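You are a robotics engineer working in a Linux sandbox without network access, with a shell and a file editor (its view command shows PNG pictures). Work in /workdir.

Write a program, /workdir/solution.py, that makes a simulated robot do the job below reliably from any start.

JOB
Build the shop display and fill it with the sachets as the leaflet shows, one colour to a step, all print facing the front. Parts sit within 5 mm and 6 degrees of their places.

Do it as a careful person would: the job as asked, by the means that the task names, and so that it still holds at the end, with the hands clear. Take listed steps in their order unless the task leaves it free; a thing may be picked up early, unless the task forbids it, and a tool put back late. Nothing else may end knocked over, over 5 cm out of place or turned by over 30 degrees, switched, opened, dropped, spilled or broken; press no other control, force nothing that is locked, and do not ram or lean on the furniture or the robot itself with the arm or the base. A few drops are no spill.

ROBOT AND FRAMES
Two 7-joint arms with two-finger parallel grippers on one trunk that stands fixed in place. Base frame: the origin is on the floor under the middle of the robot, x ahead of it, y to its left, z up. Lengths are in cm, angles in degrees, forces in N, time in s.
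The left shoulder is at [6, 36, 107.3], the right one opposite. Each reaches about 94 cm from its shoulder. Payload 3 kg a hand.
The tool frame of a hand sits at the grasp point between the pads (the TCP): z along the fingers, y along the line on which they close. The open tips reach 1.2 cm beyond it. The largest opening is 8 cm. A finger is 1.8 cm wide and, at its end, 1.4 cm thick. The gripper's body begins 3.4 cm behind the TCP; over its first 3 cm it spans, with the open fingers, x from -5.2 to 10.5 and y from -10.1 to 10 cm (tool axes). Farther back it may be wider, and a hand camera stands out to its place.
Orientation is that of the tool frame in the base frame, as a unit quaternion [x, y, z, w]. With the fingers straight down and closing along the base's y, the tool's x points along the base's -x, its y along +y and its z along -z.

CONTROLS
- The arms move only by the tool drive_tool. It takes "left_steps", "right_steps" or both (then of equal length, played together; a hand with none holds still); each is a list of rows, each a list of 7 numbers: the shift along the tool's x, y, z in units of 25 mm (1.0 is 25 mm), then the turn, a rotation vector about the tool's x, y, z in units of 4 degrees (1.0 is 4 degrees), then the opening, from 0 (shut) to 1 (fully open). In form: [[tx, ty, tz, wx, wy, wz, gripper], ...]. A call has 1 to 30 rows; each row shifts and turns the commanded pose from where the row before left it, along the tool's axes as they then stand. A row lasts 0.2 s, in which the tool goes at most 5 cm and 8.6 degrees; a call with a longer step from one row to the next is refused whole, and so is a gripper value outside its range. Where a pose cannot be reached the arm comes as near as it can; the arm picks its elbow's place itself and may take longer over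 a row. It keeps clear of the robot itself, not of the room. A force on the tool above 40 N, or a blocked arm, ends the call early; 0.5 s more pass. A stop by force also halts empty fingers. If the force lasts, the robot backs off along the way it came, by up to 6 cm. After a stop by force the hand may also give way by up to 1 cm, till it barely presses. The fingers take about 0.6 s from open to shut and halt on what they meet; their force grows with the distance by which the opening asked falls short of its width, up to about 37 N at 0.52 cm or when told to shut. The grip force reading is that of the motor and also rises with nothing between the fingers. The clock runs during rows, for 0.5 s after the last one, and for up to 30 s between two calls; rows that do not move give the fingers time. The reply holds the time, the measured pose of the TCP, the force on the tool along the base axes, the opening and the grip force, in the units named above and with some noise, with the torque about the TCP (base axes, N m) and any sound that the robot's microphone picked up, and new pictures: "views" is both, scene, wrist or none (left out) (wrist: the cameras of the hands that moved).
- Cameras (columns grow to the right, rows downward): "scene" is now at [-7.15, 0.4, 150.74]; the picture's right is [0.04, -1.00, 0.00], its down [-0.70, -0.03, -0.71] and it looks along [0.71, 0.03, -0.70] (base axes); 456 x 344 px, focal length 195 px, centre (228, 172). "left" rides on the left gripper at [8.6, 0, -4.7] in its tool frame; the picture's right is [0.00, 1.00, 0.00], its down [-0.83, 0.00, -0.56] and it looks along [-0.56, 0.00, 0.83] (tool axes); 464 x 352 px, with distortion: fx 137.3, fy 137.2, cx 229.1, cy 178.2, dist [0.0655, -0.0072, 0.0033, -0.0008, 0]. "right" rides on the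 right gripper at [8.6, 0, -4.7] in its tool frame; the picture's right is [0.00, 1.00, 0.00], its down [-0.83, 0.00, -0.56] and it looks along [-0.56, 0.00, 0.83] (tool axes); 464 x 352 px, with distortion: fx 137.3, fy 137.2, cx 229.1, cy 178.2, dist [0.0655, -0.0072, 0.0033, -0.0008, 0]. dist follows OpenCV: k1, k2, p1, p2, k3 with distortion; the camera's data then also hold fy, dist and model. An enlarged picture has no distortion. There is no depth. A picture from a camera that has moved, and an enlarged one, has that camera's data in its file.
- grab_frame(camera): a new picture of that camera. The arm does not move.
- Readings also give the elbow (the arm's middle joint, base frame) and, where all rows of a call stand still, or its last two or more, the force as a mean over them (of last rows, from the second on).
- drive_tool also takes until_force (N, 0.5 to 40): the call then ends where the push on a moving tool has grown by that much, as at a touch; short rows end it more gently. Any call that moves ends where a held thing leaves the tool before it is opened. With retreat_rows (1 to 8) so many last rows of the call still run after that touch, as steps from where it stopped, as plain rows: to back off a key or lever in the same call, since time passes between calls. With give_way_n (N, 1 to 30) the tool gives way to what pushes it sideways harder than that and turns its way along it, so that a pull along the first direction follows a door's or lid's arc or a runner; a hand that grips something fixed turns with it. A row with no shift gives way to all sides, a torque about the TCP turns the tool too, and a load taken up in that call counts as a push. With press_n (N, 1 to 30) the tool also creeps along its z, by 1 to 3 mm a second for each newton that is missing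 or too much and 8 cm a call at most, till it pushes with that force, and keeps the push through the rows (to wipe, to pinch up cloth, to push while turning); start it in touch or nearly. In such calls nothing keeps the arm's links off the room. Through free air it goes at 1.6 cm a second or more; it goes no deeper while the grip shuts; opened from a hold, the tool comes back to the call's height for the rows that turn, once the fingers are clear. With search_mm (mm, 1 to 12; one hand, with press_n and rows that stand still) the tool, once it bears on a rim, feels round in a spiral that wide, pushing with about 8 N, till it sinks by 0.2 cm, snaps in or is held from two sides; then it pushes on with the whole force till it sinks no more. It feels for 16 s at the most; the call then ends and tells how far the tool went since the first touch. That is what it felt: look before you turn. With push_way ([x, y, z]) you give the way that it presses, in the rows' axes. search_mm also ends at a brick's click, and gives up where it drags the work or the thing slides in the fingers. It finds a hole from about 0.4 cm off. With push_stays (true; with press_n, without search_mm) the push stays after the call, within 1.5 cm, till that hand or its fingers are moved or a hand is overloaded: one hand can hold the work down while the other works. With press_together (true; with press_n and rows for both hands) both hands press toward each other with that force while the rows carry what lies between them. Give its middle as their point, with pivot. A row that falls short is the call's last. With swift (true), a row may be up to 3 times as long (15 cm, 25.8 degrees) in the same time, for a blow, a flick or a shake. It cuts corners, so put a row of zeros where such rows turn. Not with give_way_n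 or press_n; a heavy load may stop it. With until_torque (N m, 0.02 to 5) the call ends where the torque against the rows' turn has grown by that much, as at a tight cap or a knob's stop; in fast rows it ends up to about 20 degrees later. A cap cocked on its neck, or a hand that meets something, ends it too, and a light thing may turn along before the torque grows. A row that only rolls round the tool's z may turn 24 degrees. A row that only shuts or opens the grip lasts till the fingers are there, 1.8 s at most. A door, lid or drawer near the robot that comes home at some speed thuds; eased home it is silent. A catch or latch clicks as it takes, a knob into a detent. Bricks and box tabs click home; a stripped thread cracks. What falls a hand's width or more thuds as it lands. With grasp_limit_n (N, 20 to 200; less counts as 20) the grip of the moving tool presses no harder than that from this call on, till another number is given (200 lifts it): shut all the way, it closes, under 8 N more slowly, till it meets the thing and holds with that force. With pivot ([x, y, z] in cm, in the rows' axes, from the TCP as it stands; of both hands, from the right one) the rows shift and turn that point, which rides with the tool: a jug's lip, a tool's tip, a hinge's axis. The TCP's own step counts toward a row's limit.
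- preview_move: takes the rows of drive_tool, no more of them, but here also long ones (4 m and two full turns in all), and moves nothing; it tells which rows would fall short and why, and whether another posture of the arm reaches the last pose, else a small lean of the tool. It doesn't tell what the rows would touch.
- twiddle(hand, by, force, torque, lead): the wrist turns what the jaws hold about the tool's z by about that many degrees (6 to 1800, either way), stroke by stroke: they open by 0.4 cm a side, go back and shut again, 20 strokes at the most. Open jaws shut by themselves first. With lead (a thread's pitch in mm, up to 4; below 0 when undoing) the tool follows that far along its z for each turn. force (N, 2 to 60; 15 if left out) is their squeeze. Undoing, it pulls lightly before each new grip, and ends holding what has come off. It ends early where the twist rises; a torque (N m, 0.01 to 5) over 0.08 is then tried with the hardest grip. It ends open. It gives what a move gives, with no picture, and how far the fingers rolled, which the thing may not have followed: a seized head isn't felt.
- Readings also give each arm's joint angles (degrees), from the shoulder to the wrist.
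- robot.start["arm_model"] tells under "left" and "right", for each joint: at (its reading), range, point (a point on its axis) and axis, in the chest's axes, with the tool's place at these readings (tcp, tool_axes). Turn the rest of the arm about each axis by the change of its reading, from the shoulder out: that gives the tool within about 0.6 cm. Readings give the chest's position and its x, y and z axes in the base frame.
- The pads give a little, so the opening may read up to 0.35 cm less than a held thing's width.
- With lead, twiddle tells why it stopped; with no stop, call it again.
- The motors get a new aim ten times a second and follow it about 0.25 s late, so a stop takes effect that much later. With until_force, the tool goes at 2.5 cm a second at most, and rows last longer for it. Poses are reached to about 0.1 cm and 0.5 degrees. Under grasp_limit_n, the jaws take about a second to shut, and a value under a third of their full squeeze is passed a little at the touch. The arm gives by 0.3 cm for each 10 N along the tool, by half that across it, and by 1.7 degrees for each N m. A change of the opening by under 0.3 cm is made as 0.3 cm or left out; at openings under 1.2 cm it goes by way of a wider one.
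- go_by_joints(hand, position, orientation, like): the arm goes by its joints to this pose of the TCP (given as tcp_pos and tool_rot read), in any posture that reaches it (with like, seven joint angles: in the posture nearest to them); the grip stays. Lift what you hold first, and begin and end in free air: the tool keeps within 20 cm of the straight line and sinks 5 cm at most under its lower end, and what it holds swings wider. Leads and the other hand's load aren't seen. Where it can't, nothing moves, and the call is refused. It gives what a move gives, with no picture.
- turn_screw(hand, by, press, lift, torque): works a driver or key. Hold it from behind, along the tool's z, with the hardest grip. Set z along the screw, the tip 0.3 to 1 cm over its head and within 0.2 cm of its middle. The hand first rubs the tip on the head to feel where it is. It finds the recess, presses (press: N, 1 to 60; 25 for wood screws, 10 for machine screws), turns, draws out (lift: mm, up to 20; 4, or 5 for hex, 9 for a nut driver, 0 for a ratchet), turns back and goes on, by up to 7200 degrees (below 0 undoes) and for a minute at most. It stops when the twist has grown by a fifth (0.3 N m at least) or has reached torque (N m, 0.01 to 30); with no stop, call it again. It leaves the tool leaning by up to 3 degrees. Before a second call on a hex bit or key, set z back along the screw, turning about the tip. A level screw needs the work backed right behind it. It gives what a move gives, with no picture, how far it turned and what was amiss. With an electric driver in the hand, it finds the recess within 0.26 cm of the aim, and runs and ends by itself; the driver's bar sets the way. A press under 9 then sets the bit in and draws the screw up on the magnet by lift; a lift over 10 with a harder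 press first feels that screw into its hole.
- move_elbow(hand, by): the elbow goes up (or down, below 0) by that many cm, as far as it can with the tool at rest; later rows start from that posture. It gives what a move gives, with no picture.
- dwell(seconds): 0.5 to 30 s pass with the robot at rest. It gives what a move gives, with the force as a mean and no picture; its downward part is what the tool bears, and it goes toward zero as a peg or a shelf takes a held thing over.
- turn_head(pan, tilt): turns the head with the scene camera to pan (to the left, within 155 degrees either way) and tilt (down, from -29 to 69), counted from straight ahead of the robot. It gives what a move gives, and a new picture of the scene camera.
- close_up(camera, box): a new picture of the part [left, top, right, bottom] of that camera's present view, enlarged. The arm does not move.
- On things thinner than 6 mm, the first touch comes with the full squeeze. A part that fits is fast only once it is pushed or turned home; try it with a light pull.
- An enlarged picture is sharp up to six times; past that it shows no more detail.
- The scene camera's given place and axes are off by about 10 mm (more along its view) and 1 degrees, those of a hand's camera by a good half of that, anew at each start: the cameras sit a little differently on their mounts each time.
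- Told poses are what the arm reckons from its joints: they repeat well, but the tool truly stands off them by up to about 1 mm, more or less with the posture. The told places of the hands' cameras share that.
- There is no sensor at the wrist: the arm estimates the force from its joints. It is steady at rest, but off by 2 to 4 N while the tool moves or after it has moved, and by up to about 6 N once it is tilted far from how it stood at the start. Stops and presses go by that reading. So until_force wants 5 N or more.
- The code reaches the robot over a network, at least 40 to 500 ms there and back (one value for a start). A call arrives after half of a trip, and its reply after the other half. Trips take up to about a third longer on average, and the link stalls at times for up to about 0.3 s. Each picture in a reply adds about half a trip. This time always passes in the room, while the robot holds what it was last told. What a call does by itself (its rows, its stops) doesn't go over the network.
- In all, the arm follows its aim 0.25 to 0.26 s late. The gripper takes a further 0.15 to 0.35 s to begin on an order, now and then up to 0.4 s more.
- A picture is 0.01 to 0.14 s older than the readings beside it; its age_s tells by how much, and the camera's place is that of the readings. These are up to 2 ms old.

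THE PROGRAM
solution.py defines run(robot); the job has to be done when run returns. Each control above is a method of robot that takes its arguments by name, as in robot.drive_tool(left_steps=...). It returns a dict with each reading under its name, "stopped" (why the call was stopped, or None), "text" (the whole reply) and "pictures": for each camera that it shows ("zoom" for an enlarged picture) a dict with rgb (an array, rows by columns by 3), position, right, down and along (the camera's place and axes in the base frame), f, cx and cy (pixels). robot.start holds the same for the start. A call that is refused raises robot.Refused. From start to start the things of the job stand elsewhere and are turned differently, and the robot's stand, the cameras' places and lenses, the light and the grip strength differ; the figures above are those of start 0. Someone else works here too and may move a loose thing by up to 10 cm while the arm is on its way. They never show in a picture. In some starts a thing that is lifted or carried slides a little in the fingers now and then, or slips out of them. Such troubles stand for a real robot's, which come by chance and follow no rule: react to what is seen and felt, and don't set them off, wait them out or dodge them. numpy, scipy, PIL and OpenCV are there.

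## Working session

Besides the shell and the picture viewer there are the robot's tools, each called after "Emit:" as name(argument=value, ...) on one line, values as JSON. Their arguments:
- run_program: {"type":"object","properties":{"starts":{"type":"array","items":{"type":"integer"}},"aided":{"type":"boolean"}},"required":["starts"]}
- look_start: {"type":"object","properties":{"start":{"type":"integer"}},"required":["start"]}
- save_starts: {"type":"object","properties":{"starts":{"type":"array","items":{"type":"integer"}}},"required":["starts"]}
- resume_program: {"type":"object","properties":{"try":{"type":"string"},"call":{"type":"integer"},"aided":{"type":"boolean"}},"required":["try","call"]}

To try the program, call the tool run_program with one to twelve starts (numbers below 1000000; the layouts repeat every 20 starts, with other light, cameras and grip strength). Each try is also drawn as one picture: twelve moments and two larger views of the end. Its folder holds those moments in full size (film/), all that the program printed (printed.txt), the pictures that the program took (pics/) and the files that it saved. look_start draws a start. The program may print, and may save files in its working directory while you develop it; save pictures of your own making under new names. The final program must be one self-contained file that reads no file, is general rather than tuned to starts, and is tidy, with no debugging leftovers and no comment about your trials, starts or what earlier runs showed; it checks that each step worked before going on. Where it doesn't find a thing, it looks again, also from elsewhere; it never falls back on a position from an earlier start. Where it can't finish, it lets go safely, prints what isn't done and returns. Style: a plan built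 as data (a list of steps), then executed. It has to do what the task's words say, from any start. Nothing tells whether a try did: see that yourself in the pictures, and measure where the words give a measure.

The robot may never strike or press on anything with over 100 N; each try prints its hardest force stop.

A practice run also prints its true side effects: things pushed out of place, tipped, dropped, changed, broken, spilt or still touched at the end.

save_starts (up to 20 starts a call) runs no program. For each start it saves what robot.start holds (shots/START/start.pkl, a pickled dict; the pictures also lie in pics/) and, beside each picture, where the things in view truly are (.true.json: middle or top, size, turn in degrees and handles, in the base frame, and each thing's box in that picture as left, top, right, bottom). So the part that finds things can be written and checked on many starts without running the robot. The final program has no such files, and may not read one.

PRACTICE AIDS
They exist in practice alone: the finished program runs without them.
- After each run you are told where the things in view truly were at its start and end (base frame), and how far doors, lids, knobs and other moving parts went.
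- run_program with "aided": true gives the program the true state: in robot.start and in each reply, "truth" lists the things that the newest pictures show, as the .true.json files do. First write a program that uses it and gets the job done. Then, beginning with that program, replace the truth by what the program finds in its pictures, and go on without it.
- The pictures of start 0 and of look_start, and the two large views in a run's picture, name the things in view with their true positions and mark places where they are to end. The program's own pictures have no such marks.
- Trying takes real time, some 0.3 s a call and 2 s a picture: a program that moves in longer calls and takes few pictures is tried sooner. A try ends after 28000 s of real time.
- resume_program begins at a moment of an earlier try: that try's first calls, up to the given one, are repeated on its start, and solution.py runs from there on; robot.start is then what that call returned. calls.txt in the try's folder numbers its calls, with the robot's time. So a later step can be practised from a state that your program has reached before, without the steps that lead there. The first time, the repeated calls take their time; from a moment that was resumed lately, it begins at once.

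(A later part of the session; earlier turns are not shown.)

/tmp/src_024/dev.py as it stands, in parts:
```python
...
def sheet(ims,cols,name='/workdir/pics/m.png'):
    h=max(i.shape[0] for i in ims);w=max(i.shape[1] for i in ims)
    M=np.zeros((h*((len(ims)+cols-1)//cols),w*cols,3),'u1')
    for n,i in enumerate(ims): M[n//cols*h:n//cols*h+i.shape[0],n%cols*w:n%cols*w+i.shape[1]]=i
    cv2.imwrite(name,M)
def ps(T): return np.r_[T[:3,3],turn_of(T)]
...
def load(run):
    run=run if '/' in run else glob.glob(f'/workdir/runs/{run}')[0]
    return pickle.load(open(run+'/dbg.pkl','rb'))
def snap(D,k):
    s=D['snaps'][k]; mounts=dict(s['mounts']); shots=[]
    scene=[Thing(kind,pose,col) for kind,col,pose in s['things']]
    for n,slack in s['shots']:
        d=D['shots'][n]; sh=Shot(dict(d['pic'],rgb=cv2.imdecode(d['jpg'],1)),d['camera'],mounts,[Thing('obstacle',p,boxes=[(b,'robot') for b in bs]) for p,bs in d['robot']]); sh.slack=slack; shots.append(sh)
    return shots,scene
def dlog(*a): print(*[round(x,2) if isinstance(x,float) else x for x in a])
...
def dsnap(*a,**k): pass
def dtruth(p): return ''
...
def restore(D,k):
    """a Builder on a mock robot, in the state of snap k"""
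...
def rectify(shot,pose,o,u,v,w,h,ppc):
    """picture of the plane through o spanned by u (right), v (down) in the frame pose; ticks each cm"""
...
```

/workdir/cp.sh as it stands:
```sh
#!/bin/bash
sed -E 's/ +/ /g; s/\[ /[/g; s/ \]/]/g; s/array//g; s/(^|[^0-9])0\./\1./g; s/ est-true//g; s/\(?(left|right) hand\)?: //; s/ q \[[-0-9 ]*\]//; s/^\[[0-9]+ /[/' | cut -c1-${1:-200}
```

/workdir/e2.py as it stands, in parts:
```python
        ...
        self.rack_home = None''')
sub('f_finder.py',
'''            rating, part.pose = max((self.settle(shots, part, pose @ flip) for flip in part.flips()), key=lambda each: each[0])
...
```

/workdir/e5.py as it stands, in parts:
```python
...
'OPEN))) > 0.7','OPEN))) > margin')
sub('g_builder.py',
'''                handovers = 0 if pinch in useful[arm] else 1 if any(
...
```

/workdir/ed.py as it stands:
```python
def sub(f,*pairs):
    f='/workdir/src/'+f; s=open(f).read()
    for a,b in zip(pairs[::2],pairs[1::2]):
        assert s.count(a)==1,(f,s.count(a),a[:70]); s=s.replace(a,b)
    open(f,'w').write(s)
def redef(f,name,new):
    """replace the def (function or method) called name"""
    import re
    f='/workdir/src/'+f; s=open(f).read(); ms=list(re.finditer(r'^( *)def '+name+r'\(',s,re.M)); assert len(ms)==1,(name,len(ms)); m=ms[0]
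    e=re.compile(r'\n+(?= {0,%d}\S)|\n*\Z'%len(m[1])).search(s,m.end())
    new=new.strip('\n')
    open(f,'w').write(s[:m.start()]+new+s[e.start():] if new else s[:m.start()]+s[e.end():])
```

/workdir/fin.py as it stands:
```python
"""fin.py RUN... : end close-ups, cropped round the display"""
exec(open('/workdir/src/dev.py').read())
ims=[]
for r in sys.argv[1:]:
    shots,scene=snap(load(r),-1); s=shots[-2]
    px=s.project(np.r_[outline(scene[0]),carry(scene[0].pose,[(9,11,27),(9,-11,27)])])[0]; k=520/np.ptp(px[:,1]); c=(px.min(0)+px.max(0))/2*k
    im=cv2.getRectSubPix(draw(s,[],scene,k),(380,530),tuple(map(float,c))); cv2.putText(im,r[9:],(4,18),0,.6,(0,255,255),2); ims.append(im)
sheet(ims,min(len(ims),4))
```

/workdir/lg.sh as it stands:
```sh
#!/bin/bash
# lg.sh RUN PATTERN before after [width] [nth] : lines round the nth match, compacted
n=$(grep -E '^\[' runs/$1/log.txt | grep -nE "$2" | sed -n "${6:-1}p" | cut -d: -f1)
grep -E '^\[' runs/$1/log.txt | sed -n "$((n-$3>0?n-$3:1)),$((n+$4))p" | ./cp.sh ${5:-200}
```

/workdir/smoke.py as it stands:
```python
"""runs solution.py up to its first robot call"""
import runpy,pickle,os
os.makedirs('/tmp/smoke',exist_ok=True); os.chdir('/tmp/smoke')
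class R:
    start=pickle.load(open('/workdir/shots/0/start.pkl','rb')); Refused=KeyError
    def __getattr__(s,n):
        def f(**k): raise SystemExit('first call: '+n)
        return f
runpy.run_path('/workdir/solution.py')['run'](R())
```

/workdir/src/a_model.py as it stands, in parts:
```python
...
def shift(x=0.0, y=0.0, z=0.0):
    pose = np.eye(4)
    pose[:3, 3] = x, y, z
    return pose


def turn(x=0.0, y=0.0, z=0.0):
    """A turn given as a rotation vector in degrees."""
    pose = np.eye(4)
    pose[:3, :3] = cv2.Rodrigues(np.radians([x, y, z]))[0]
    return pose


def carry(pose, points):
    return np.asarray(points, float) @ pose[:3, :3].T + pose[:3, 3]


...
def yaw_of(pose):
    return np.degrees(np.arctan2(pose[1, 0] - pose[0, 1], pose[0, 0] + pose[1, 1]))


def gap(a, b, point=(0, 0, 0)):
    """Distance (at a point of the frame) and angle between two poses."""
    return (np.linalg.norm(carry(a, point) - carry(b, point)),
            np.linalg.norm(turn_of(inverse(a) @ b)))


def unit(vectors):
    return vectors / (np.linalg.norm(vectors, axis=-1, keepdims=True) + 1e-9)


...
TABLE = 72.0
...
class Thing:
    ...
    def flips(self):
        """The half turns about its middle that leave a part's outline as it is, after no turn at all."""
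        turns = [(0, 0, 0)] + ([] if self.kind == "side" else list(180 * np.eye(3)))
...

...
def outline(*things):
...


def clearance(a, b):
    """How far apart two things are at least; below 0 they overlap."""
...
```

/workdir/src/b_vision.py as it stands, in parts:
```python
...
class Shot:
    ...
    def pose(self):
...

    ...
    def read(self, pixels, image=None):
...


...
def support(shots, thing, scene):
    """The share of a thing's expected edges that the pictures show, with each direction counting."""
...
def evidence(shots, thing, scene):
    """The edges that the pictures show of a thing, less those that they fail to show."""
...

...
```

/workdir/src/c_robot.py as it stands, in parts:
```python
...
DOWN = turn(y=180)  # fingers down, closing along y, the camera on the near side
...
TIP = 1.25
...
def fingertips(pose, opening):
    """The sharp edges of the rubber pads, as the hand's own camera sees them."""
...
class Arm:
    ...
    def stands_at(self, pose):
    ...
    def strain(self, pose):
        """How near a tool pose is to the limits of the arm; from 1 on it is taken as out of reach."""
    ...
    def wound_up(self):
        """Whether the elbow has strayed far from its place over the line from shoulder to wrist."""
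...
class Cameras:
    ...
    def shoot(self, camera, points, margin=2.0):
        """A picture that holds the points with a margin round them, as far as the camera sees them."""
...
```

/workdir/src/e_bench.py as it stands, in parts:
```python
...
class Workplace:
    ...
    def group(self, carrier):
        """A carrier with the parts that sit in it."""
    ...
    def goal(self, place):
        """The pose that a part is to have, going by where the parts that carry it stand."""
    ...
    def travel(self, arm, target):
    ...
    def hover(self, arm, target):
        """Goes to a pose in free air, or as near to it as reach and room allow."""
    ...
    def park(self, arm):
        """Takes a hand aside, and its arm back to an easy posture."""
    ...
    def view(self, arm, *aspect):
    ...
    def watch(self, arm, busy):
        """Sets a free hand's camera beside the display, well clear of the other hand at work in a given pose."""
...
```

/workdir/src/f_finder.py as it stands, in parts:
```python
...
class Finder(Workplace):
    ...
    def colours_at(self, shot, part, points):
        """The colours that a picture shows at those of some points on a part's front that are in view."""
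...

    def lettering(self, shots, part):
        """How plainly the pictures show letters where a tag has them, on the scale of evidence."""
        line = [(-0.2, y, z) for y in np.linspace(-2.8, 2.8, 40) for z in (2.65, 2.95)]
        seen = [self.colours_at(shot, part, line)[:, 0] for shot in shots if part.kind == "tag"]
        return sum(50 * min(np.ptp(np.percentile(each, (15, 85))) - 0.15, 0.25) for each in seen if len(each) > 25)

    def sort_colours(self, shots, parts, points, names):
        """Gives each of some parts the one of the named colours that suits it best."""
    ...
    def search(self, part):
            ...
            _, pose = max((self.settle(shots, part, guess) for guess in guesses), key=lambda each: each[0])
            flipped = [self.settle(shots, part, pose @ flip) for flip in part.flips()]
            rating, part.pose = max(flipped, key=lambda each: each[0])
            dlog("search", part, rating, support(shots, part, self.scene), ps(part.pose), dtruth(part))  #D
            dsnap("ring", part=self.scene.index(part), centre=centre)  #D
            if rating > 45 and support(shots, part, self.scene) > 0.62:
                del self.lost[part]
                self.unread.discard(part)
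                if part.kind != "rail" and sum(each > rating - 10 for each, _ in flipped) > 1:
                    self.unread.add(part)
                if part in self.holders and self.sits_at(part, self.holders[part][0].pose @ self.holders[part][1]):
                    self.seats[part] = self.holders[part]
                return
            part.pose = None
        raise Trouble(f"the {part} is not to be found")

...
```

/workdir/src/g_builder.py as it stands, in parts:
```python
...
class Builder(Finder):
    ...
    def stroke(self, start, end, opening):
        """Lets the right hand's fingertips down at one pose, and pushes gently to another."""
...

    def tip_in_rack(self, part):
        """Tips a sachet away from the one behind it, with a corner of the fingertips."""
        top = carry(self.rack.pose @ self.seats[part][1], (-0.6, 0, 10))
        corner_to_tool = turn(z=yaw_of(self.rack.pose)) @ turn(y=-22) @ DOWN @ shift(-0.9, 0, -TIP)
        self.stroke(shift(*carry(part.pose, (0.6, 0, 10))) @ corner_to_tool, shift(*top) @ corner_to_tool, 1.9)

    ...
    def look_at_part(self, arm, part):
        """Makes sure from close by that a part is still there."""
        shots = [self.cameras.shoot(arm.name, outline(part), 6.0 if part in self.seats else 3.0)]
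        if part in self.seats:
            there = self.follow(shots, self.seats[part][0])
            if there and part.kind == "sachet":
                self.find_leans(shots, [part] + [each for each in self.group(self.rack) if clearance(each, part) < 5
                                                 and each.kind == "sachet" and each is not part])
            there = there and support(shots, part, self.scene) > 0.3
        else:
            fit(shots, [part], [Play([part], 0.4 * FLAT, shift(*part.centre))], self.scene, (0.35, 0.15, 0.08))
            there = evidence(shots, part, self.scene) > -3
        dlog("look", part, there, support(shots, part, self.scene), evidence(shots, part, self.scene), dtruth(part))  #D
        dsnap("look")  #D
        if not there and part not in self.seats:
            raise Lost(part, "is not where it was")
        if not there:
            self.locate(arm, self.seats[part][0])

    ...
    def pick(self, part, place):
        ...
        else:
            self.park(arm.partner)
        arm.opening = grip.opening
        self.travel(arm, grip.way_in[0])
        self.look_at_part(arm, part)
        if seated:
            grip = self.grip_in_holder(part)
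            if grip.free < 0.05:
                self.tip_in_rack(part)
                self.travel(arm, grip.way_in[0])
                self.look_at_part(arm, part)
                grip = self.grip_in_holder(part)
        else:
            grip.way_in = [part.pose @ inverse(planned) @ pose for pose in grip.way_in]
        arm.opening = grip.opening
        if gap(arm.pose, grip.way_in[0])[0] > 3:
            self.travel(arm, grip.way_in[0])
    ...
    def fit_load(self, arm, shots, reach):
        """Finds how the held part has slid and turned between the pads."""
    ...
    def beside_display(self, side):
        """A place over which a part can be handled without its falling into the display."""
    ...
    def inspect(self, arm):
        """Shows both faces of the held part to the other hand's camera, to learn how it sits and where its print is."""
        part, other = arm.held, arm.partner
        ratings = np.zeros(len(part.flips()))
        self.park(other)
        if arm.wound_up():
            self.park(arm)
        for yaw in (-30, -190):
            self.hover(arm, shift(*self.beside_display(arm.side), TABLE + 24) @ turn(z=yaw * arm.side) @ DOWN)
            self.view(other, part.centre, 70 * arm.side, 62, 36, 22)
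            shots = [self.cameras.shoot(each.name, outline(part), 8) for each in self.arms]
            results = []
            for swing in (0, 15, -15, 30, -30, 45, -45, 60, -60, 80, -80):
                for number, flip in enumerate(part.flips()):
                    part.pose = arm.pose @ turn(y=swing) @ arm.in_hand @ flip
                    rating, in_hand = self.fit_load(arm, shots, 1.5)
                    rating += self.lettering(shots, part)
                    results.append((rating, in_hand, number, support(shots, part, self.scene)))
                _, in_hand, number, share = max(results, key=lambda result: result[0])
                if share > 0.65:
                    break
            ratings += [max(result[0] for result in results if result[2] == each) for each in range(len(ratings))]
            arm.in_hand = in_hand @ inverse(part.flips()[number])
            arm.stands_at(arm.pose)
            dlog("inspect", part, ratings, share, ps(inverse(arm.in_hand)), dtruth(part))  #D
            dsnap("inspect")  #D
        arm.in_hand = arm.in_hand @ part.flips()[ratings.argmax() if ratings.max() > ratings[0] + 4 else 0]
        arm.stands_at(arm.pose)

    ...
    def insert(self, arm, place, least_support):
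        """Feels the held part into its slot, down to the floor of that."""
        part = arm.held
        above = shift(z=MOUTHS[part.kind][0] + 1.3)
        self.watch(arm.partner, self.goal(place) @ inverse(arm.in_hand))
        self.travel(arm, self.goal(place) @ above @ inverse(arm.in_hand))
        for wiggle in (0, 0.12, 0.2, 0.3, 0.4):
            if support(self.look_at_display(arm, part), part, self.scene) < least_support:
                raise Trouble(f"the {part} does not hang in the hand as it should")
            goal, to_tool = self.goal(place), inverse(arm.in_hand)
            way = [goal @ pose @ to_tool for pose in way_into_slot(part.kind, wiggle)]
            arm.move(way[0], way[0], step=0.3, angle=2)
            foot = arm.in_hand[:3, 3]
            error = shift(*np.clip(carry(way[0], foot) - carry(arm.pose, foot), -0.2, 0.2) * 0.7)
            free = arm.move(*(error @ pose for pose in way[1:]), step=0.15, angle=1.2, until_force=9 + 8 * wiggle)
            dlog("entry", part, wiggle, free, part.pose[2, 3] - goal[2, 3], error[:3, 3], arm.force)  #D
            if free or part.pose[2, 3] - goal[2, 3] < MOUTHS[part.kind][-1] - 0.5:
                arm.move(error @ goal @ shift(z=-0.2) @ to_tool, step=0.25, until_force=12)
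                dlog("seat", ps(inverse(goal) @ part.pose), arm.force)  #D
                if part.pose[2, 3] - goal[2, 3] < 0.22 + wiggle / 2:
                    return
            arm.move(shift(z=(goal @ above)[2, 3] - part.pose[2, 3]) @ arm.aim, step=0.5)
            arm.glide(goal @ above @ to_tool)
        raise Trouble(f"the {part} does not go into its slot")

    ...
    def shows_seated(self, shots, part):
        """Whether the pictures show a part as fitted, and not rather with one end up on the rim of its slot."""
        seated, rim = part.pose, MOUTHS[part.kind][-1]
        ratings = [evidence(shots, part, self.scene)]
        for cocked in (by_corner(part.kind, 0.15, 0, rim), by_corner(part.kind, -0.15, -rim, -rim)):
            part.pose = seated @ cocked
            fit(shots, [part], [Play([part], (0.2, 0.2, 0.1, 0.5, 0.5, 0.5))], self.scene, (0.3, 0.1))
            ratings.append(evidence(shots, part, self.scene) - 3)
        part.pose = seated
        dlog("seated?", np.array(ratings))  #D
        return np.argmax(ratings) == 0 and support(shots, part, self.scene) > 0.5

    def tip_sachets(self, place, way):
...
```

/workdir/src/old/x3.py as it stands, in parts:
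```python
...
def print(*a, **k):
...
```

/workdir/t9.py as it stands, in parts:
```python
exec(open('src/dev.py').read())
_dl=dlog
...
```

View /workdir/pics/m.png

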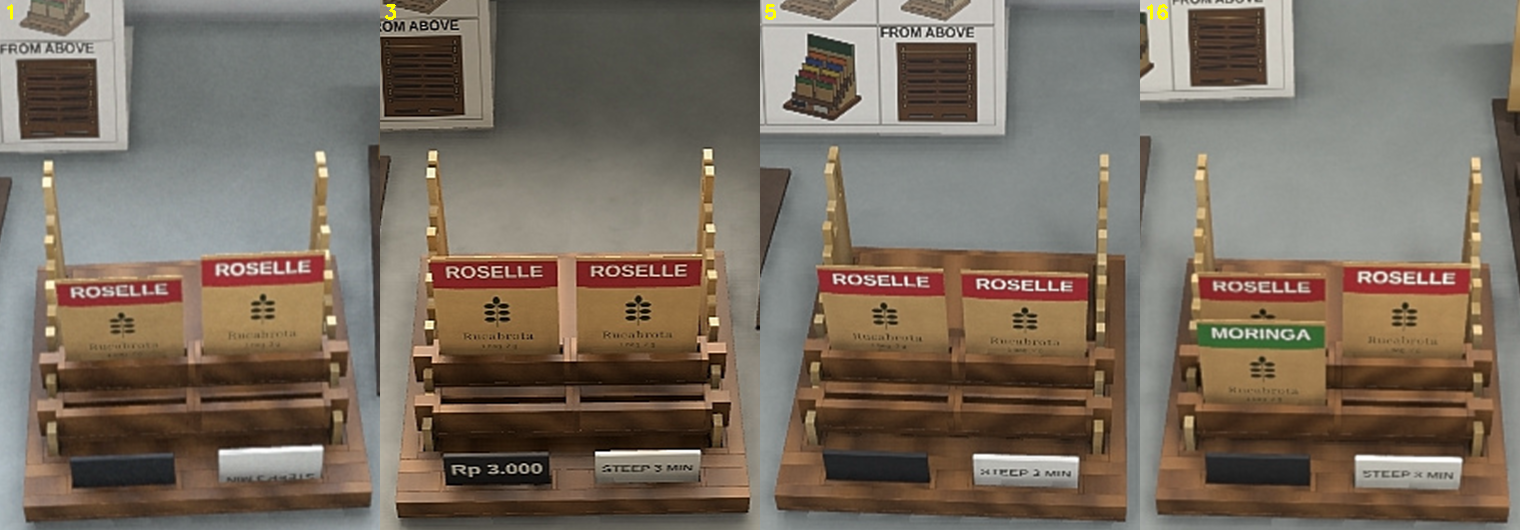

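```bash
cd /workdir; cat > t11.py <<'E'
exec(open('src/dev.py').read())
ims=[]
def hf(j,sh,p):
    line=[(-0.2,y,z) for z in (2.65,2.95) for y in np.linspace(-2.8,2.8,40)]
    v=j.colours_at(sh,p,line)[:,0]
    if len(v)<25: return None
    return np.ptp(np.percentile(v,(15,85))), np.median(np.abs(v[2:]-v[:-2]))
for r,ks in (('025_start1',(115,117,118,123,126,131,132,136)),('025_start16',(85,96,97,100,101,106)),('025_start3',(113,117,118,121,130)),('025_start5',(114,123,127))):
    D=load(r)
    for k in ks:
        j=restore(D,k); s=D['snaps'][k]
        while not s['shots'] or s['tag'] in('step','end'): k-=1; s=D['snaps'][k]; j=restore(D,k)
        shots,_=snap(D,k); p=j.scene[s['part']] if 'part' in s else [a.held for a in j.arms if a.held][0]; pose=p.pose
        for sh in shots[:2]:
            out=[]
            for f in p.flips():
                p.pose=pose@f; v=hf(j,sh,p)
                if v: out.append((v,p.pose))
            if not out: continue
            im=rectify(sh,out[0][1],(-.2,3.7,4.4),(0,-1,0),(0,0,-1),7.4,4.6,22); im=np.pad(im,((0,36),(0,4),(0,0)))
            e=carry(inverse(out[0][1]),sh.pose[:3,3])-p.middle
            cv2.putText(im,f"{r[9:]} s{k} {sh.camera[0]} {np.linalg.norm(e):.0f} {abs(unit(e)[0]):.2f}",(0,112),0,.4,(0,255,255)); cv2.putText(im,' '.join(f"{a:.2f}/{b:.2f}" for (a,b),_ in out).replace('0.','.'),(0,128),0,.42,(0,255,0)); ims.append(im)
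sheet(ims,8)
E
OMP_NUM_THREADS=1 python3 t11.py
```

```text
(no output)
```

View /workdir/pics/m.png

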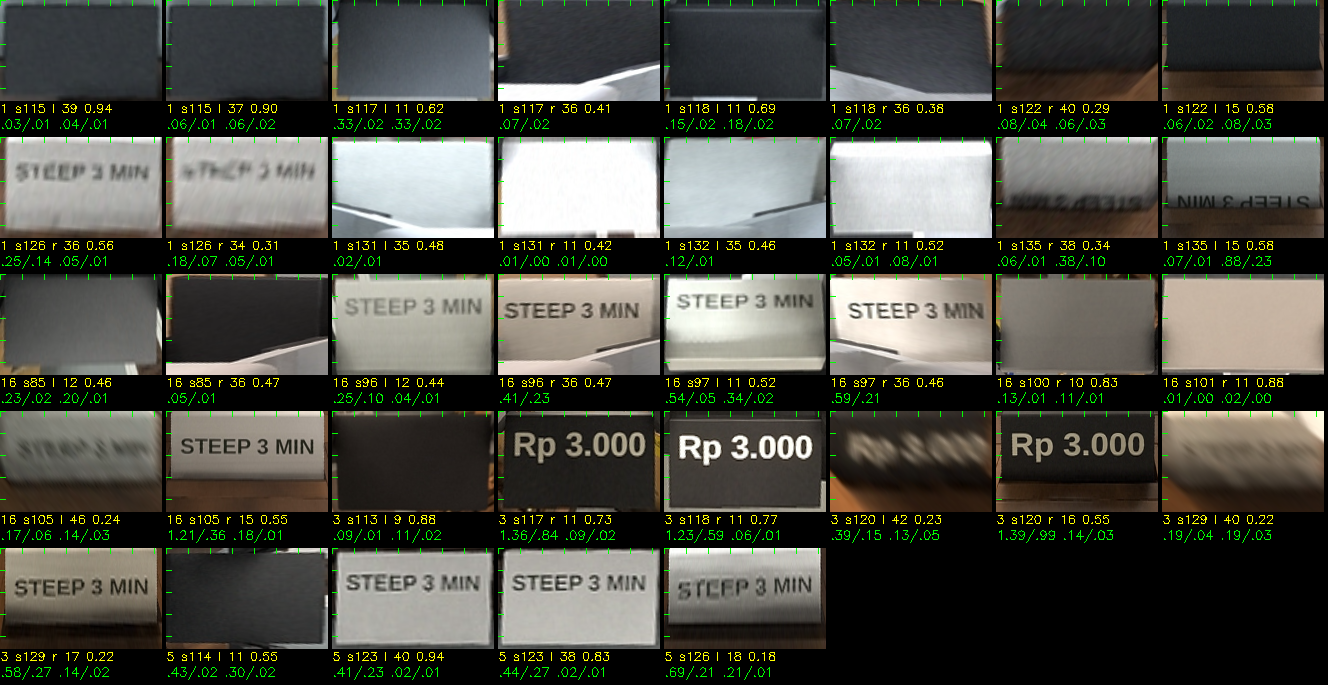

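```bash
cd /workdir; cat > e6.py <<'E'
exec(open('ed.py').read())
redef('f_finder.py','lettering','''
    def lettering(self, shots, part):
        """How plainly the pictures show the fine strokes of letters where a tag has them, on the scale of evidence."""
        line = [(-0.2, y, z) for z in (2.65, 2.95) for y in np.linspace(-2.8, 2.8, 40)]
        seen = [self.colours_at(shot, part, line)[:, 0] for shot in shots if part.kind == "tag"]
        return sum(150 * min(np.median(np.abs(each[2:] - each[:-2])) - 0.04, 0.12) for each in seen if len(each) > 25)
''')
redef('g_builder.py','inspect','''
    def show(self, arm, pose):
        """Fits the held part as the other hand's camera sees it. Returns the evidence for each of its flips."""
        part, results, ratings = arm.held, [], []
        self.hover(arm, pose)
        self.view(arm.partner, part.centre, 70 * arm.side, 62, 36, 22)
        shots = [self.cameras.shoot(each.name, outline(part), 8) for each in self.arms]
        for swing in (0, 15, -15, 30, -30, 45, -45, 60, -60, 80, -80):
            for flip in part.flips():
                part.pose = arm.pose @ turn(y=swing) @ arm.in_hand @ flip
                rating, in_hand = self.fit_load(arm, shots, 1.5)
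                results.append((rating, in_hand @ inverse(flip), support(shots, part, self.scene)))
            _, in_hand, share = max(results, key=lambda result: result[0])
            if share > 0.65:
                break
        for flip in part.flips():
            part.pose = arm.pose @ in_hand @ flip
            ratings.append(evidence(shots, part, self.scene) + self.lettering(shots, part))
        arm.in_hand = in_hand
        arm.stands_at(arm.pose)
        dlog("inspect", part, np.array(ratings), share, ps(inverse(arm.in_hand)), dtruth(part))  #D
        dsnap("inspect")  #D
        return np.array(ratings)

    def inspect(self, arm):
        """Shows the held part from two sides, and its likely front if need be, to learn how it sits in the hand."""
        part = arm.held
        self.park(arm.partner)
        if arm.wound_up():
            self.park(arm)
        facing = shift(*self.beside_display(arm.side), TABLE + 24) @ turn(z=70 * arm.side)
        poses = {(lean, yaw): facing @ turn(y=lean) @ turn(z=-yaw * arm.side) @ DOWN
                 for lean in (0, 70) for yaw in range(0, 280, 20)}
        ratings = self.show(arm, poses[0, 100]) + self.show(arm, poses[0, 260])
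        ratings[0] += 0 if part in self.unread else 10
        if part.kind != "rail" and (ratings > ratings.max() - 6).sum() > 1:
            front, to_camera = -(arm.in_hand @ part.flips()[ratings.argmax()])[:, 0], (facing @ turn(y=-62))[:, 2]
            ratings += self.show(arm, max(poses.values(), key=lambda pose: pose @ front @ to_camera - arm.strain(pose) ** 6))
        arm.in_hand = arm.in_hand @ part.flips()[ratings.argmax()]
        arm.stands_at(arm.pose)
        self.unread.discard(part)
        self.park(arm.partner)
''')
redef('g_builder.py','tip_in_rack','''
    def make_room_in_rack(self, part):
        """Tips a sachet and the one before it forward, if they lean back, with a corner of the fingertips."""
        corner_to_tool = turn(z=yaw_of(self.rack.pose)) @ turn(y=-22) @ DOWN @ shift(-0.9, 0, -TIP)
        for sachet in self.neighbours(part):
            seat = self.rack.pose @ self.seats[sachet][1]
            if sachet.pose[0, 3] < part.pose[0, 3] + 1 and carry(inverse(seat) @ sachet.pose, (0, 0, 10))[0] > -0.2:
                start, end = carry(sachet.pose, (0.5, 0, 9.95)), carry(seat, (-0.5, 0, 9.8))
                self.stroke(shift(*start) @ corner_to_tool, shift(*end) @ corner_to_tool, 1.9)

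    def neighbours(self, part):
        """A sachet in the rack and those right before and behind it, from the front."""
        return [each for each in self.sachets
                if each in self.group(self.rack) and gap(self.seats[each][1], self.seats[part][1])[0] < 4]
''')
sub('g_builder.py','self.tip_in_rack(part)','self.make_room_in_rack(part)',
'''[part] + [each for each in self.group(self.rack) if clearance(each, part) < 5
                                                 and each.kind == "sachet" and each is not part])''','self.neighbours(part))',
'''        self.watch(arm.partner, self.goal(place) @ inverse(arm.in_hand))
        self.travel(arm, self.goal(place) @ above @ inverse(arm.in_hand))
''','''        self.travel(arm, self.goal(place) @ above @ inverse(arm.in_hand))
        self.watch(arm.partner, self.goal(place) @ inverse(arm.in_hand))
''',
'''        """Whether the pictures show a part as fitted, and not rather with one end up on the rim of its slot."""''',
'''        """Whether the pictures show a part as fitted: its print in front, and neither end up on the slot's rim."""''',
'dlog("seated?", np.array(ratings))','dlog("seated?", np.array(ratings), self.lettering(shots, part))',
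'''and support(shots, part, self.scene) > 0.5
''','''and support(shots, part, self.scene) > 0.5 and self.lettering(shots, part) >= 0
''')
sub('f_finder.py','''                if part.kind != "rail" and sum(each > rating - 10 for each, _ in flipped) > 1:''',
'''                if sum(each > rating - 10 for each, _ in flipped) > (2 if part.kind == "rail" else 1):''')
E
python3 e6.py; cat > t12.py <<'E'
exec(open('src/dev.py').read())
for r in sorted(glob.glob('runs/02[0-5]_*')):
    try: D=load(r)
    except Exception: continue
    out=[]
    for k,s in enumerate(D['snaps']):
        if s['tag']=='display' and s['things'][s['part']][0]=='tag' and all(a[2] is None for a in s['arms'].values()):
            j=restore(D,k); shots,_=snap(D,k); p=j.scene[s['part']]; out.append((p.colour[0],round(float(j.lettering(shots[-2:],p)))))
    if out: print(r[5:],out)
E
OMP_NUM_THREADS=1 python3 t12.py; python3 build.py dev src/old/x3.py; python3 smoke.py 2>&1 | tail -2
```

```text
020_start37 [('b', 31), ('w', 18)]
020_start43 [('b', 35), ('w', 24)]
020_start49 [('b', 30), ('w', 23)]
020_start56 [('b', 36), ('w', 18)]
021_start42 [('b', 36), ('w', 18)]
021_start63 [('b', 36), ('w', 28)]
022_start42 [('b', 36), ('w', 18)]
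022_start61 [('b', 36), ('w', 26)]
024_start16 [('w', 18)]
024_start5 [('b', 36)]
024_start6 [('b', 36)]
024_start7 [('b', 33)]
025_start1 [('b', -4), ('w', -9)]
025_start16 [('b', -8), ('w', 22)]
025_start3 [('b', 34), ('w', 17)]
025_start5 [('b', -6), ('w', 18)]
2069 lines
SystemExit: first call: preview_move
```

Emit:
run_program(starts=[1,3,5,16], aided=true)

```text
start 1: the program ran to its end; ended at 963 s after 568 calls; force stops 0; side effects: none; picture: runs/026_start1/film.png
truly, at the start (base frame, cm): display base middle [70.9, 3.0, 73.0], turned -87.0 degrees; stepped side middle [66.3, -35.3, 79.0], turned -90.0 degrees; stepped side middle [66.3, -39.7, 79.0], turned -90.0 degrees; pocket rail middle [73.7, 41.2, 74.0], turned -2.0 degrees; pocket rail middle [73.5, 36.2, 74.0], turned -2.0 degrees; pocket rail middle [73.3, 31.2, 74.0], turned -2.0 degrees; pocket rail middle [73.2, 26.2, 74.0], turned -2.0 degrees; pocket rail middle [73.0, 21.2, 74.0], turned -2.0 degrees; moringa sachet middle [68.3, -26.4, 77.8], turned -90.0 degrees; moringa sachet middle [61.1, -17.0, 77.8], turned -90.0 degrees; roselle sachet middle [71.9, -26.4, 77.8], turned -90.0 degrees; roselle sachet middle [64.7, -17.0, 77.8], turned -90.0 degrees; lemongrass sachet middle [57.5, -17.0, 77.8], turned -90.0 degrees; lemongrass sachet middle [64.7, -26.4, 77.8], turned -90.0 degrees; blue pea sachet middle [61.1, -26.4, 77.8], turned -90.0 degrees; blue pea sachet middle [71.9, -17.0, 77.8], turned -90.0 degrees
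truly, at the end (base frame, cm): display base middle [60.3, 2.1, 73.0], turned -87.0 degrees; stepped side middle [61.4, 12.0, 79.0], turned -87.0 degrees; stepped side middle [62.2, -7.6, 79.0], turned -87.0 degrees; pocket rail middle [73.7, 41.2, 74.0], turned -2.0 degrees; pocket rail middle [73.5, 36.2, 74.0], turned -2.0 degrees; pocket rail middle [73.3, 31.2, 74.0], turned -2.0 degrees; pocket rail middle [57.5, 1.9, 77.6], turned -88.0 degrees; pocket rail middle [54.5, 1.8, 76.0], turned -88.0 degrees; moringa sachet middle [54.8, -3.0, 80.4], turned -88.0 degrees; moringa sachet middle [54.5, 6.5, 80.4], turned -88.0 degrees; roselle sachet middle [57.8, -2.7, 82.0], turned -88.0 degrees; roselle sachet middle [57.0, 6.6, 82.0], turned -88.0 degrees; lemongrass sachet middle [57.4, -17.0, 77.8], turned -90.0 degrees; lemongrass sachet middle [64.6, -26.4, 77.8], turned -90.0 degrees; blue pea sachet middle [60.9, -26.4, 77.8], turned -90.0 degrees; blue pea sachet middle [71.9, -17.0, 77.8], turned -90.0 degrees

start 3: the program ran to its end; ended at 918 s after 486 calls; force stops 0; side effects: none; picture: runs/026_start3/film.png
truly, at the start (base frame, cm): display base middle [72.8, 3.4, 73.0], turned -89.0 degrees; stepped side middle [65.8, -35.1, 79.0], turned -93.0 degrees; stepped side middle [65.6, -39.5, 79.0], turned -93.0 degrees; pocket rail middle [73.3, 41.0, 74.0], turned 0.0 degrees; pocket rail middle [73.3, 36.0, 74.0], turned 0.0 degrees; pocket rail middle [73.3, 31.0, 74.0], turned 0.0 degrees; pocket rail middle [73.3, 26.0, 74.0], turned 0.0 degrees; pocket rail middle [73.3, 21.0, 74.0], turned 0.0 degrees; moringa sachet middle [68.2, -26.3, 77.8], turned -93.0 degrees; moringa sachet middle [61.4, -16.6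, 77.8], turned -93.0 degrees; roselle sachet middle [71.8, -26.4, 77.8], turned -93.0 degrees; roselle sachet middle [65.0, -16.7, 77.8], turned -93.0 degrees; lemongrass sachet middle [57.8, -16.4, 77.8], turned -93.0 degrees; lemongrass sachet middle [64.6, -26.1, 77.8], turned -93.0 degrees; blue pea sachet middle [61.0, -25.9, 77.8], turned -93.0 degrees; blue pea sachet middle [72.2, -17.0, 77.8], turned -93.0 degrees
truly, at the end (base frame, cm): display base middle [60.4, 2.5, 73.0], turned -88.0 degrees; stepped side middle [61.5, 12.4, 79.0], turned -88.0 degrees; stepped side middle [62.3, -7.2, 79.0], turned -88.0 degrees; pocket rail middle [73.3, 41.0, 74.0], turned 0.0 degrees; pocket rail middle [73.3, 36.0, 74.0], turned 0.0 degrees; pocket rail middle [73.3, 31.0, 74.0], turned 0.0 degrees; pocket rail middle [57.6, 2.5, 77.6], turned -88.0 degrees; pocket rail middle [54.6, 2.4, 76.0], turned -88.0 degrees; moringa sachet middle [54.9, -2.2, 80.4], turned -88.0 degrees; moringa sachet middle [54.6, 7.2, 80.4], turned -88.0 degrees; roselle sachet middle [58.0, -2.0, 82.0], turned -88.0 degrees; roselle sachet middle [57.7, 7.4, 82.0], turned -88.0 degrees; lemongrass sachet middle [58.1, -16.3, 77.8], turned -93.0 degrees; lemongrass sachet middle [64.9, -26.1, 77.8], turned -93.0 degrees; blue pea sachet middle [61.3, -25.9, 77.8], turned -93.0 degrees; blue pea sachet middle [72.5, -17.1, 77.8], turned -93.0 degrees
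FAILED set in the price tag

start 5: the program ran to its end; ended at 1110 s after 578 calls; force stops 0; side effects: none; picture: runs/026_start5/film.png
truly, at the start (base frame, cm): display base middle [65.3, 7.8, 73.0], turned -91.0 degrees; stepped side middle [61.9, -31.1, 79.0], turned -87.0 degrees; stepped side middle [62.1, -35.5, 79.0], turned -87.0 degrees; pocket rail middle [68.9, 46.0, 74.0], turned -3.0 degrees; pocket rail middle [68.7, 41.0, 74.0], turned -3.0 degrees; pocket rail middle [68.4, 36.0, 74.0], turned -3.0 degrees; pocket rail middle [68.2, 31.0, 74.0], turned -3.0 degrees; pocket rail middle [68.0, 24.4, 74.0], turned 175.0 degrees; moringa sachet middle [63.4, -22.1, 77.8], turned -87.0 degrees; moringa sachet middle [55.7, -13.2, 77.8], turned -87.0 degrees; roselle sachet middle [67.0, -21.9, 77.8], turned -87.0 degrees; roselle sachet middle [59.3, -13.0, 77.8], turned -87.0 degrees; lemongrass sachet middle [52.1, -13.4, 77.8], turned -87.0 degrees; lemongrass sachet middle [59.8, -22.3, 77.8], turned -87.0 degrees; blue pea sachet middle [56.2, -22.6, 77.8], turned -87.0 degrees; blue pea sachet middle [66.4, -12.6, 77.8], turned -87.0 degrees
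truly, at the end (base frame, cm): display base middle [56.9, 7.2, 73.0], turned -91.0 degrees; stepped side middle [58.7, 17.0, 79.0], turned -91.0 degrees; stepped side middle [58.2, -2.6, 79.0], turned -91.0 degrees; pocket rail middle [68.9, 46.0, 74.0], turned -3.0 degrees; pocket rail middle [68.7, 41.0, 74.0], turned -3.0 degrees; pocket rail middle [68.4, 36.0, 74.0], turned -3.0 degrees; pocket rail middle [54.1, 7.2, 77.6], turned -91.0 degrees; pocket rail middle [51.1, 7.3, 76.0], turned 89.0 degrees; moringa sachet middle [50.7, 2.7, 80.4], turned -91.0 degrees; moringa sachet middle [51.6, 12.0, 80.4], turned -91.0 degrees; roselle sachet middle [53.8, 2.6, 82.0], turned -91.0 degrees; roselle sachet middle [54.5, 11.9, 82.0], turned -91.0 degrees; lemongrass sachet middle [52.0, -13.4, 77.8], turned -87.0 degrees; lemongrass sachet middle [59.6, -22.4, 77.8], turned -87.0 degrees; blue pea sachet middle [56.0, -22.6, 77.8], turned -87.0 degrees; blue pea sachet middle [66.4, -12.6, 77.8], turned -87.0 degrees

start 16: the program ran to its end; ended at 922 s after 508 calls; force stops 0; side effects: none; picture: runs/026_start16/film.png
truly, at the start (base frame, cm): display base middle [80.3, -1.5, 73.0], turned -92.0 degrees; stepped side middle [76.3, -40.3, 79.0], turned -90.0 degrees; stepped side middle [76.3, -44.7, 79.0], turned -90.0 degrees; pocket rail middle [81.7, 36.4, 74.0], turned 0.0 degrees; pocket rail middle [81.7, 31.4, 74.0], turned 0.0 degrees; pocket rail middle [81.6, 26.4, 74.0], turned 0.0 degrees; pocket rail middle [81.6, 21.4, 74.0], turned 0.0 degrees; pocket rail middle [81.6, 16.4, 74.0], turned 0.0 degrees; moringa sachet middle [78.3, -31.4, 77.8], turned -90.0 degrees; moringa sachet middle [71.1, -22.0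, 77.8], turned -90.0 degrees; roselle sachet middle [81.9, -31.4, 77.8], turned -90.0 degrees; roselle sachet middle [74.7, -22.0, 77.8], turned -90.0 degrees; lemongrass sachet middle [67.5, -22.0, 77.8], turned -90.0 degrees; lemongrass sachet middle [74.7, -31.4, 77.8], turned -90.0 degrees; blue pea sachet middle [71.1, -31.4, 77.8], turned -90.0 degrees; blue pea sachet middle [81.9, -22.0, 77.8], turned -90.0 degrees
truly, at the end (base frame, cm): display base middle [64.0, -1.7, 73.0], turned -92.0 degrees; stepped side middle [65.8, 8.0, 79.0], turned -92.0 degrees; stepped side middle [65.1, -11.5, 79.0], turned -92.0 degrees; pocket rail middle [81.7, 36.4, 74.0], turned 0.0 degrees; pocket rail middle [81.7, 31.4, 74.0], turned 0.0 degrees; pocket rail middle [81.7, 26.4, 74.0], turned 0.0 degrees; pocket rail middle [61.1, -1.6, 77.6], turned 88.0 degrees; pocket rail middle [58.1, -1.5, 76.0], turned 88.0 degrees; moringa sachet middle [58.0, -6.3, 80.4], turned -92.0 degrees; moringa sachet middle [58.5, 3.2, 80.4], turned -92.0 degrees; roselle sachet middle [61.1, -6.3, 82.0], turned -92.0 degrees; roselle sachet middle [61.7, 3.1, 82.0], turned -92.0 degrees; lemongrass sachet middle [67.4, -22.0, 77.8], turned -90.0 degrees; lemongrass sachet middle [74.6, -31.4, 77.8], turned -90.0 degrees; blue pea sachet middle [70.9, -31.4, 77.8], turned -90.0 degrees; blue pea sachet middle [81.8, -22.0, 77.8], turned -90.0 degrees
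FAILED set in the price tag
```

```bash
cd /workdir; for r in runs/026_start*; do echo $r; grep -E 'TROUBLE|FAILED|DROP|muddle|CRASH|grip .* tag|handover|search|inspect' $r/log.txt | sed 's/np.float64//g; s/0\.30000000000000004/.3/' | ./cp.sh 100 | uniq -f2; done; OMP_NUM_THREADS=1 python3 fin.py 026_start1 026_start3 026_start5 026_start16
```

```text
runs/026_start1
[c291 s49] TROUBLE the red sachet was not caught by the fingers
[c350 s59] DROP black tag 9 17 [45.96 18.86 77.91]
[c351 s59] TROUBLE the black tag was let go
[c377 s60] search black tag 197.91658 .97 [46.22 20.29 71.78 -.28 -1.43 -1.87] 
[c378 s61] grip black tag left .55 (0, 0, 2.0, .5, .82) [-.09 . 3.43 . 160. -.] 21.44 8.0
[c389 s62] DROP black tag 7 9 [49.67 8.92 79.18]
[c390 s62] TROUBLE the black tag was let go
[c415 s63] search black tag 113.46 .94 [47.78 11.48 72.12 6.19 -88.82 6.3] 
[c416 s64] grip black tag left 7.92 (2, 0, .3, .06, .56) [.85 . 3.4 -. -90. -.] 1.03 7.8
[c432 s65] inspect black tag [20.76 20.76 14.25 17.63] .77 [1. -. 3.5 -. -89.17 -.] 
[c438 s66] inspect black tag [26.03 26.03 19.87 22.96] .86 [1.15 -. 3.16 -. -85.43 -.] 
[c444 s67] inspect black tag [48.34 29.71 29.2 28.73] .77 [1.16 -. 3.75 . -90.6 .] 
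[c448 s68] handover black tag False .4 [. . .75 -. -. -90.] [49.56 24.55 93.3 83.87 113.96 -52.71] 4
[c467 s69] handover black tag True 7.0 [-.09 . 3.43 . 160. .] [48.88 22.44 94.08 -105.54 10.14 -77.8
[c509 s74] DROP white tag 10 26 [46.27 27.73 77.91]
[c510 s74] TROUBLE the white tag was let go
[c536 s75] search white tag 155.91711 1.0 [45.96 30.59 72.25 1.51 90.38 -1.37] 
[c537 s76] grip white tag left 3.19 (0, 0, .3, .13, .91) [-1.11 . 3.17 -147.45 -. -103.24] 20.39 7.8
runs/026_start16
[c308 s54] DROP black tag 15 18 [50.29 3.62 77.91]
[c309 s54] TROUBLE the black tag was let go
[c338 s55] search black tag 183.58014 .88 [50.31 3.76 71.98 .7 -.25 -1.82] 
[c339 s56] grip black tag left .44 (0, 0, 2.0, .5, .62) [-.09 -. 3.43 -. 160. .] 20.25 8.0
[c350 s57] DROP black tag 3 4 [53.95 3.74 78.41]
[c351 s57] TROUBLE the black tag was let go
[c379 s58] search black tag 202.22 .99 [47.25 2.63 72.27 7.97 91.12 -4.89] 
[c379 s59] TROUBLE no hand gets hold of the black tag as it lies
[c381 s65] FAILED set in the price tag
[c392 s67] DROP white tag 19 27 [49.81 5.52 78.07]
[c393 s67] TROUBLE the white tag was let go
[c420 s68] search white tag 120.09 1.0 [45.65 8.33 72.42 120.46 -5.2 121.26] 
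[c421 s69] grip white tag left 5.42 (1, 0, .3, .06, .46) [.85 . .8 127.28 -. -127.28] 3.92 7.8
[c434 s70] inspect white tag [19.62 19.62 14.75 9.6] .84 [1.13 -. .69 -126.77 -. 127.79] 
[c440 s71] inspect white tag [7.13 7.13 3.08 -1.3] .68 [1.22 -. 1.15 -131.47 -. 122.95] 
[c446 s72] inspect white tag [11.09 34.41 13.17 12.37] .66 [1.05 -. .82 -126.49 . 128.06] 
[c450 s73] handover white tag False .4 [. . .75 -. -. -90.] [49.61 20.57 93.4 83.87 113.96 -52.71] 4
[c470 s74] handover white tag True 7.0 [-.09 . 3.43 . 160. .] [48.96 18.55 94.31 -106.9 28.96 -52.45
runs/026_start3
[c225 s39] TROUBLE the green sachet was not caught by the fingers
[c351 s60] DROP black tag 4 17 [51.02 25.59 77.25]
[c352 s60] TROUBLE the black tag was let go
[c377 s61] search black tag 85.75 .99 [53.38 25.48 71.89 1.81 -85.38 -1.33] 
[c377 s62] TROUBLE no hand gets hold of the black tag as it lies
[c380 s69] FAILED set in the price tag
[c391 s71] DROP white tag 17 25 [46.44 9.4 77.84]
[c392 s71] TROUBLE the white tag was let go
[c418 s72] search white tag 120.92 .99 [46.58 10.09 72.29 -7.01 -91.94 -7.17] 
[c419 s73] grip white tag left 5.27 (1, 0, .3, .11, .46) [.85 . .8 -. -90. .] 2.15 7.8
[c435 s74] inspect white tag [22.76 22.76 16.92 17.65] .95 [1.03 -. 1.02 -. -91.81 -.] 
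[c441 s75] inspect white tag [11.16 11.16 6.06 5.54] .91 [.91 -. .62 . -89.1 .] 
[c447 s76] inspect white tag [35.9 13. 13. 13.57] .64 [.99 -. .97 -. -92.62 -.] 
[c451 s77] handover white tag True 7.0 [-.2 . 4.07 . 160. .] [51.27 24.38 93.42 43.52 -133.99 76.35]
runs/026_start5
[c179 s31] TROUBLE the rail slipped out of the fingers
[c205 s32] search rail 492.58 .99 [68.11 31.04 72.63 .19 -.25 87.23] <rail [-.09 -.07 .03] yaw -3.0 
[c348 s57] DROP black tag 6 17 [42.97 31.29 77.41]
[c349 s57] TROUBLE the black tag was let go
[c374 s58] search black tag 128.27 1.0 [43.84 31.39 72.16 -1.88 -88.14 -1.66] 
[c375 s59] grip black tag left 5.43 (1, 0, .3, .04, .79) [.85 -. 2.1 -69.28 -69.28 69.28] 1.85 5.0
[c389 s60] inspect black tag [25.74 25.74 23.88 23.02] .92 [1.07 -.12 2.1 -68.56 -70.4 70.4] 
[c393 s61] inspect black tag [30.1 30.1 27.61 27.9] .96 [1.1 -.08 2.1 -68.86 -69.93 69.93] 
[c398 s62] inspect black tag [57.55 37.81 38. 39.2] .9 [1.08 -.08 2.1 -69.1 -69.56 69.56] 
[c402 s63] handover black tag True 7.0 [-.09 . 3.43 . 160. .] [50.32 29.07 93.86 32.31 148.58 -76.62
[c441 s68] DROP white tag 7 25 [42.5 39.76 78.04]
[c442 s68] TROUBLE the white tag was let go
[c469 s69] search white tag 121.9 1.0 [37.7 42.28 72.25 127.27 -3.21 123.65] 
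[c470 s70] grip white tag left 5.57 (1, 0, .3, .07, .91) [.85 -. .8 -127.28 -. 127.28] 1.68 7.8
[c483 s71] inspect white tag [16.58 16.58 12.16 6.82] .85 [1. . 1.06 -127.77 -. 126.78] 
[c489 s72] inspect white tag [2.11 2.62 6.57 6.57] .63 [1.56 . -.3 -22.64 -. 178.57] 
[c491 s73] TROUBLE the white tag slipped out of the fingers
[c516 s74] search white tag 165.49 1.0 [38.42 19.78 72.35 7.14 91.61 -6.11] 
[c517 s75] grip white tag left 5.51 (1, 0, .3, .21, 1.0) [-1.11 . 1.03 -. 70. -.] 18.17 7.8
[c532 s76] inspect white tag [45.58 12.03 16.37 16.37] .87 [-1.21 . .99 -. 69.08 -.] 
[c536 s77] inspect white tag [44.32 5.66 9.55 9.55] .73 [-1.22 -. .91 -. 68.9 .] 
[c540 s78] handover white tag True 7.0 [-.2 . 4.07 . 160. .] [51.45 28.92 94.08 -154.56 -49.61 57.46
```

View /workdir/pics/m.png

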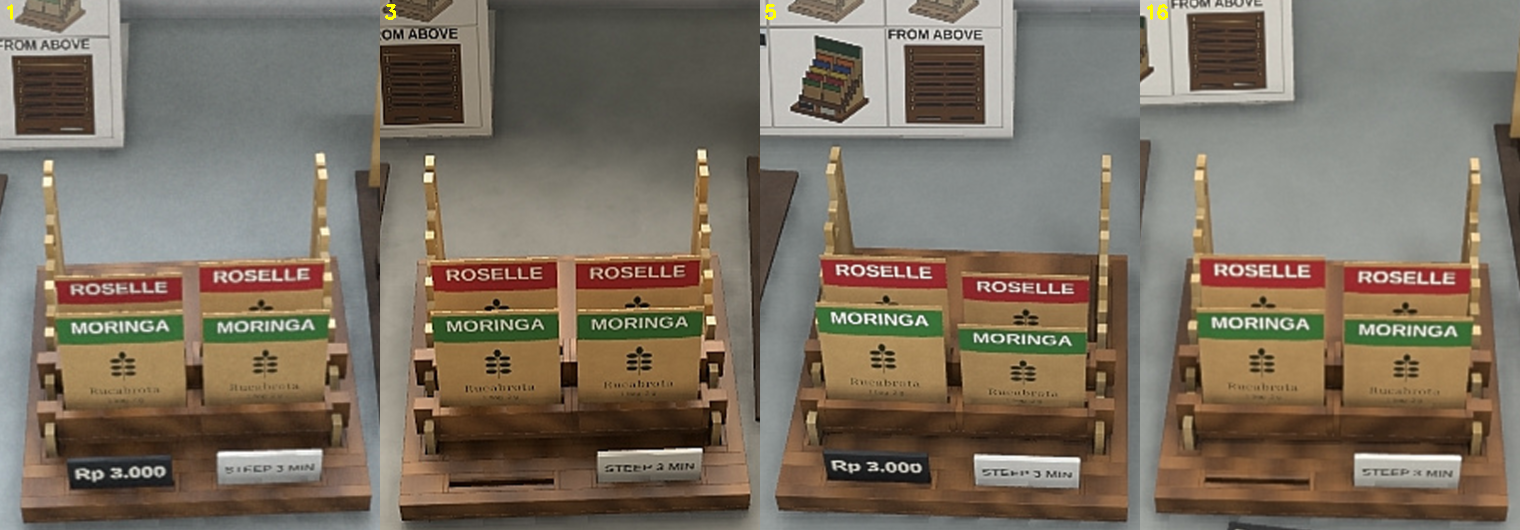

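```bash
cd /workdir; cat > t13.py <<'E'
exec(open('src/dev.py').read())
for r,k in (('026_start16',58),('026_start3',61),('026_start1',63),('026_start5',58),('026_start5',69),('026_start16',68),('026_start3',72)):
    D=load(r); j=restore(D,k); shots,_=snap(D,k); p=j.scene[D['snaps'][k]['part']]
    print(r,p,np.sort(carry(p.pose,p.corners)[:,2])[:4], round(min(clearance(p,t) for t in j.carriers),2))
E
OMP_NUM_THREADS=1 python3 t13.py; ./lg.sh 026_start1 'not caught' 22 0 130 | grep -E 'sachet grip|look|mv r' | tail -16; ./lg.sh 026_start3 'not caught' 22 0 130 | grep -E 'sachet grip|look|STOP'
```

```text
026_start16 black tag [71.85 71.96 72.08 72.18] 0.54
026_start3 black tag [71.56 71.81 71.9  71.96] 2.39
026_start1 black tag [71.92 71.92 71.99 71.99] -0.05
026_start5 black tag [71.95 71.97 72.08 72.11] 6.75
026_start5 white tag [71.9  71.95 72.02 72.07] 3.06
026_start16 white tag [71.99 72.04 72.39 72.44] 2.36
026_start3 white tag [71.92 71.95 72.07 72.1 ] 1.03
[c272 s46] mv r [66.92 -17.06 86.94] err [.05 .08 -.04] .2 F [-1.1 .6 1.2] w 1.93
[c273 s46] mv r [66.92 -17.06 83.94] err [.06 .07 .24] .3 F [.2 -.7 7.5] w 1.93
[c274 s46] mv r [64.92 -17.12 83.9] err [.07 .05 -.01] .2 F [.1 .1 1.4] w 1.93
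[c275 s46] mv r [66.92 -17.06 86.94] err [.01 .1 -.03] .2 F [.2 -.8 .8] w 1.93
[c277 s46] mv r [66.41 -17.06 87.01] err [.08 -.01 -.03] .3 F [-.6 -.5 .5] w 1.93
[c278 s46] look red sachet False .1 -23.26 <sachet [.95 -.05 -.01] yaw -90.0 tilt 4>
[c280 s47] mv r [58.83 -26.53 99.62] err [.06 -.04 -.04] .1 F [.8 1.6 -.2] w 7.98
[c281 s48] sachet grip .45 2.0 1.9 2.0
[c283 s48] mv r [65.88 -16.96 87.06] err [.07 -.01 .03] .4 F [-.8 .7 1.6] w 1.85
[c284 s48] mv r [65.88 -16.96 87.06] err [.07 -.01 .05] .4 F [-.8 .8 1.7] w 1.85
[c285 s48] mv r [64.73 -17.07 82.59] err [1.2 .15 1.84] .4 F [.6 1.1 1.1] w 1.85 STOP row 9 touch
[c286 s48] mv r [65.93 -16.92 84.43] err [-.05 . -.01] .0 F [1.3 -.1 .7] w 1.85
[c287 s48] mv r [65.88 -16.96 87.06] err [-.09 .02 -.07] .3 F [.7 -.4 -.9] w 1.85
[c288 s48] mv r [65.88 -16.96 92.06] err [-.02 -. -.] .3 F [-1.3 .3 -.4] w 1.85
[c290 s48] mv r [58.83 -26.49 99.62] err [.01 -.01 .03] .5 F [.1 .5 .5] w 7.98
[c209 s36] look green sachet True .81 15.59 <sachet [-.11 .11 .02] yaw -93.0 tilt 6>
[c209 s37] sachet grip -.25 2.0 2.3 2.0
[c212 s37] mv r [59.73 -16.36 83.95] err [.1 -.02 .1] .2 F [.1 -1.1 2.] w 1.87 STOP row 6 touch
[c216 s37] look green sachet True .84 14.21 <sachet [-.09 .05 .02] yaw -93.0 tilt 6>
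[c216 s38] sachet grip -.29 2.0 2.3 2.0
```

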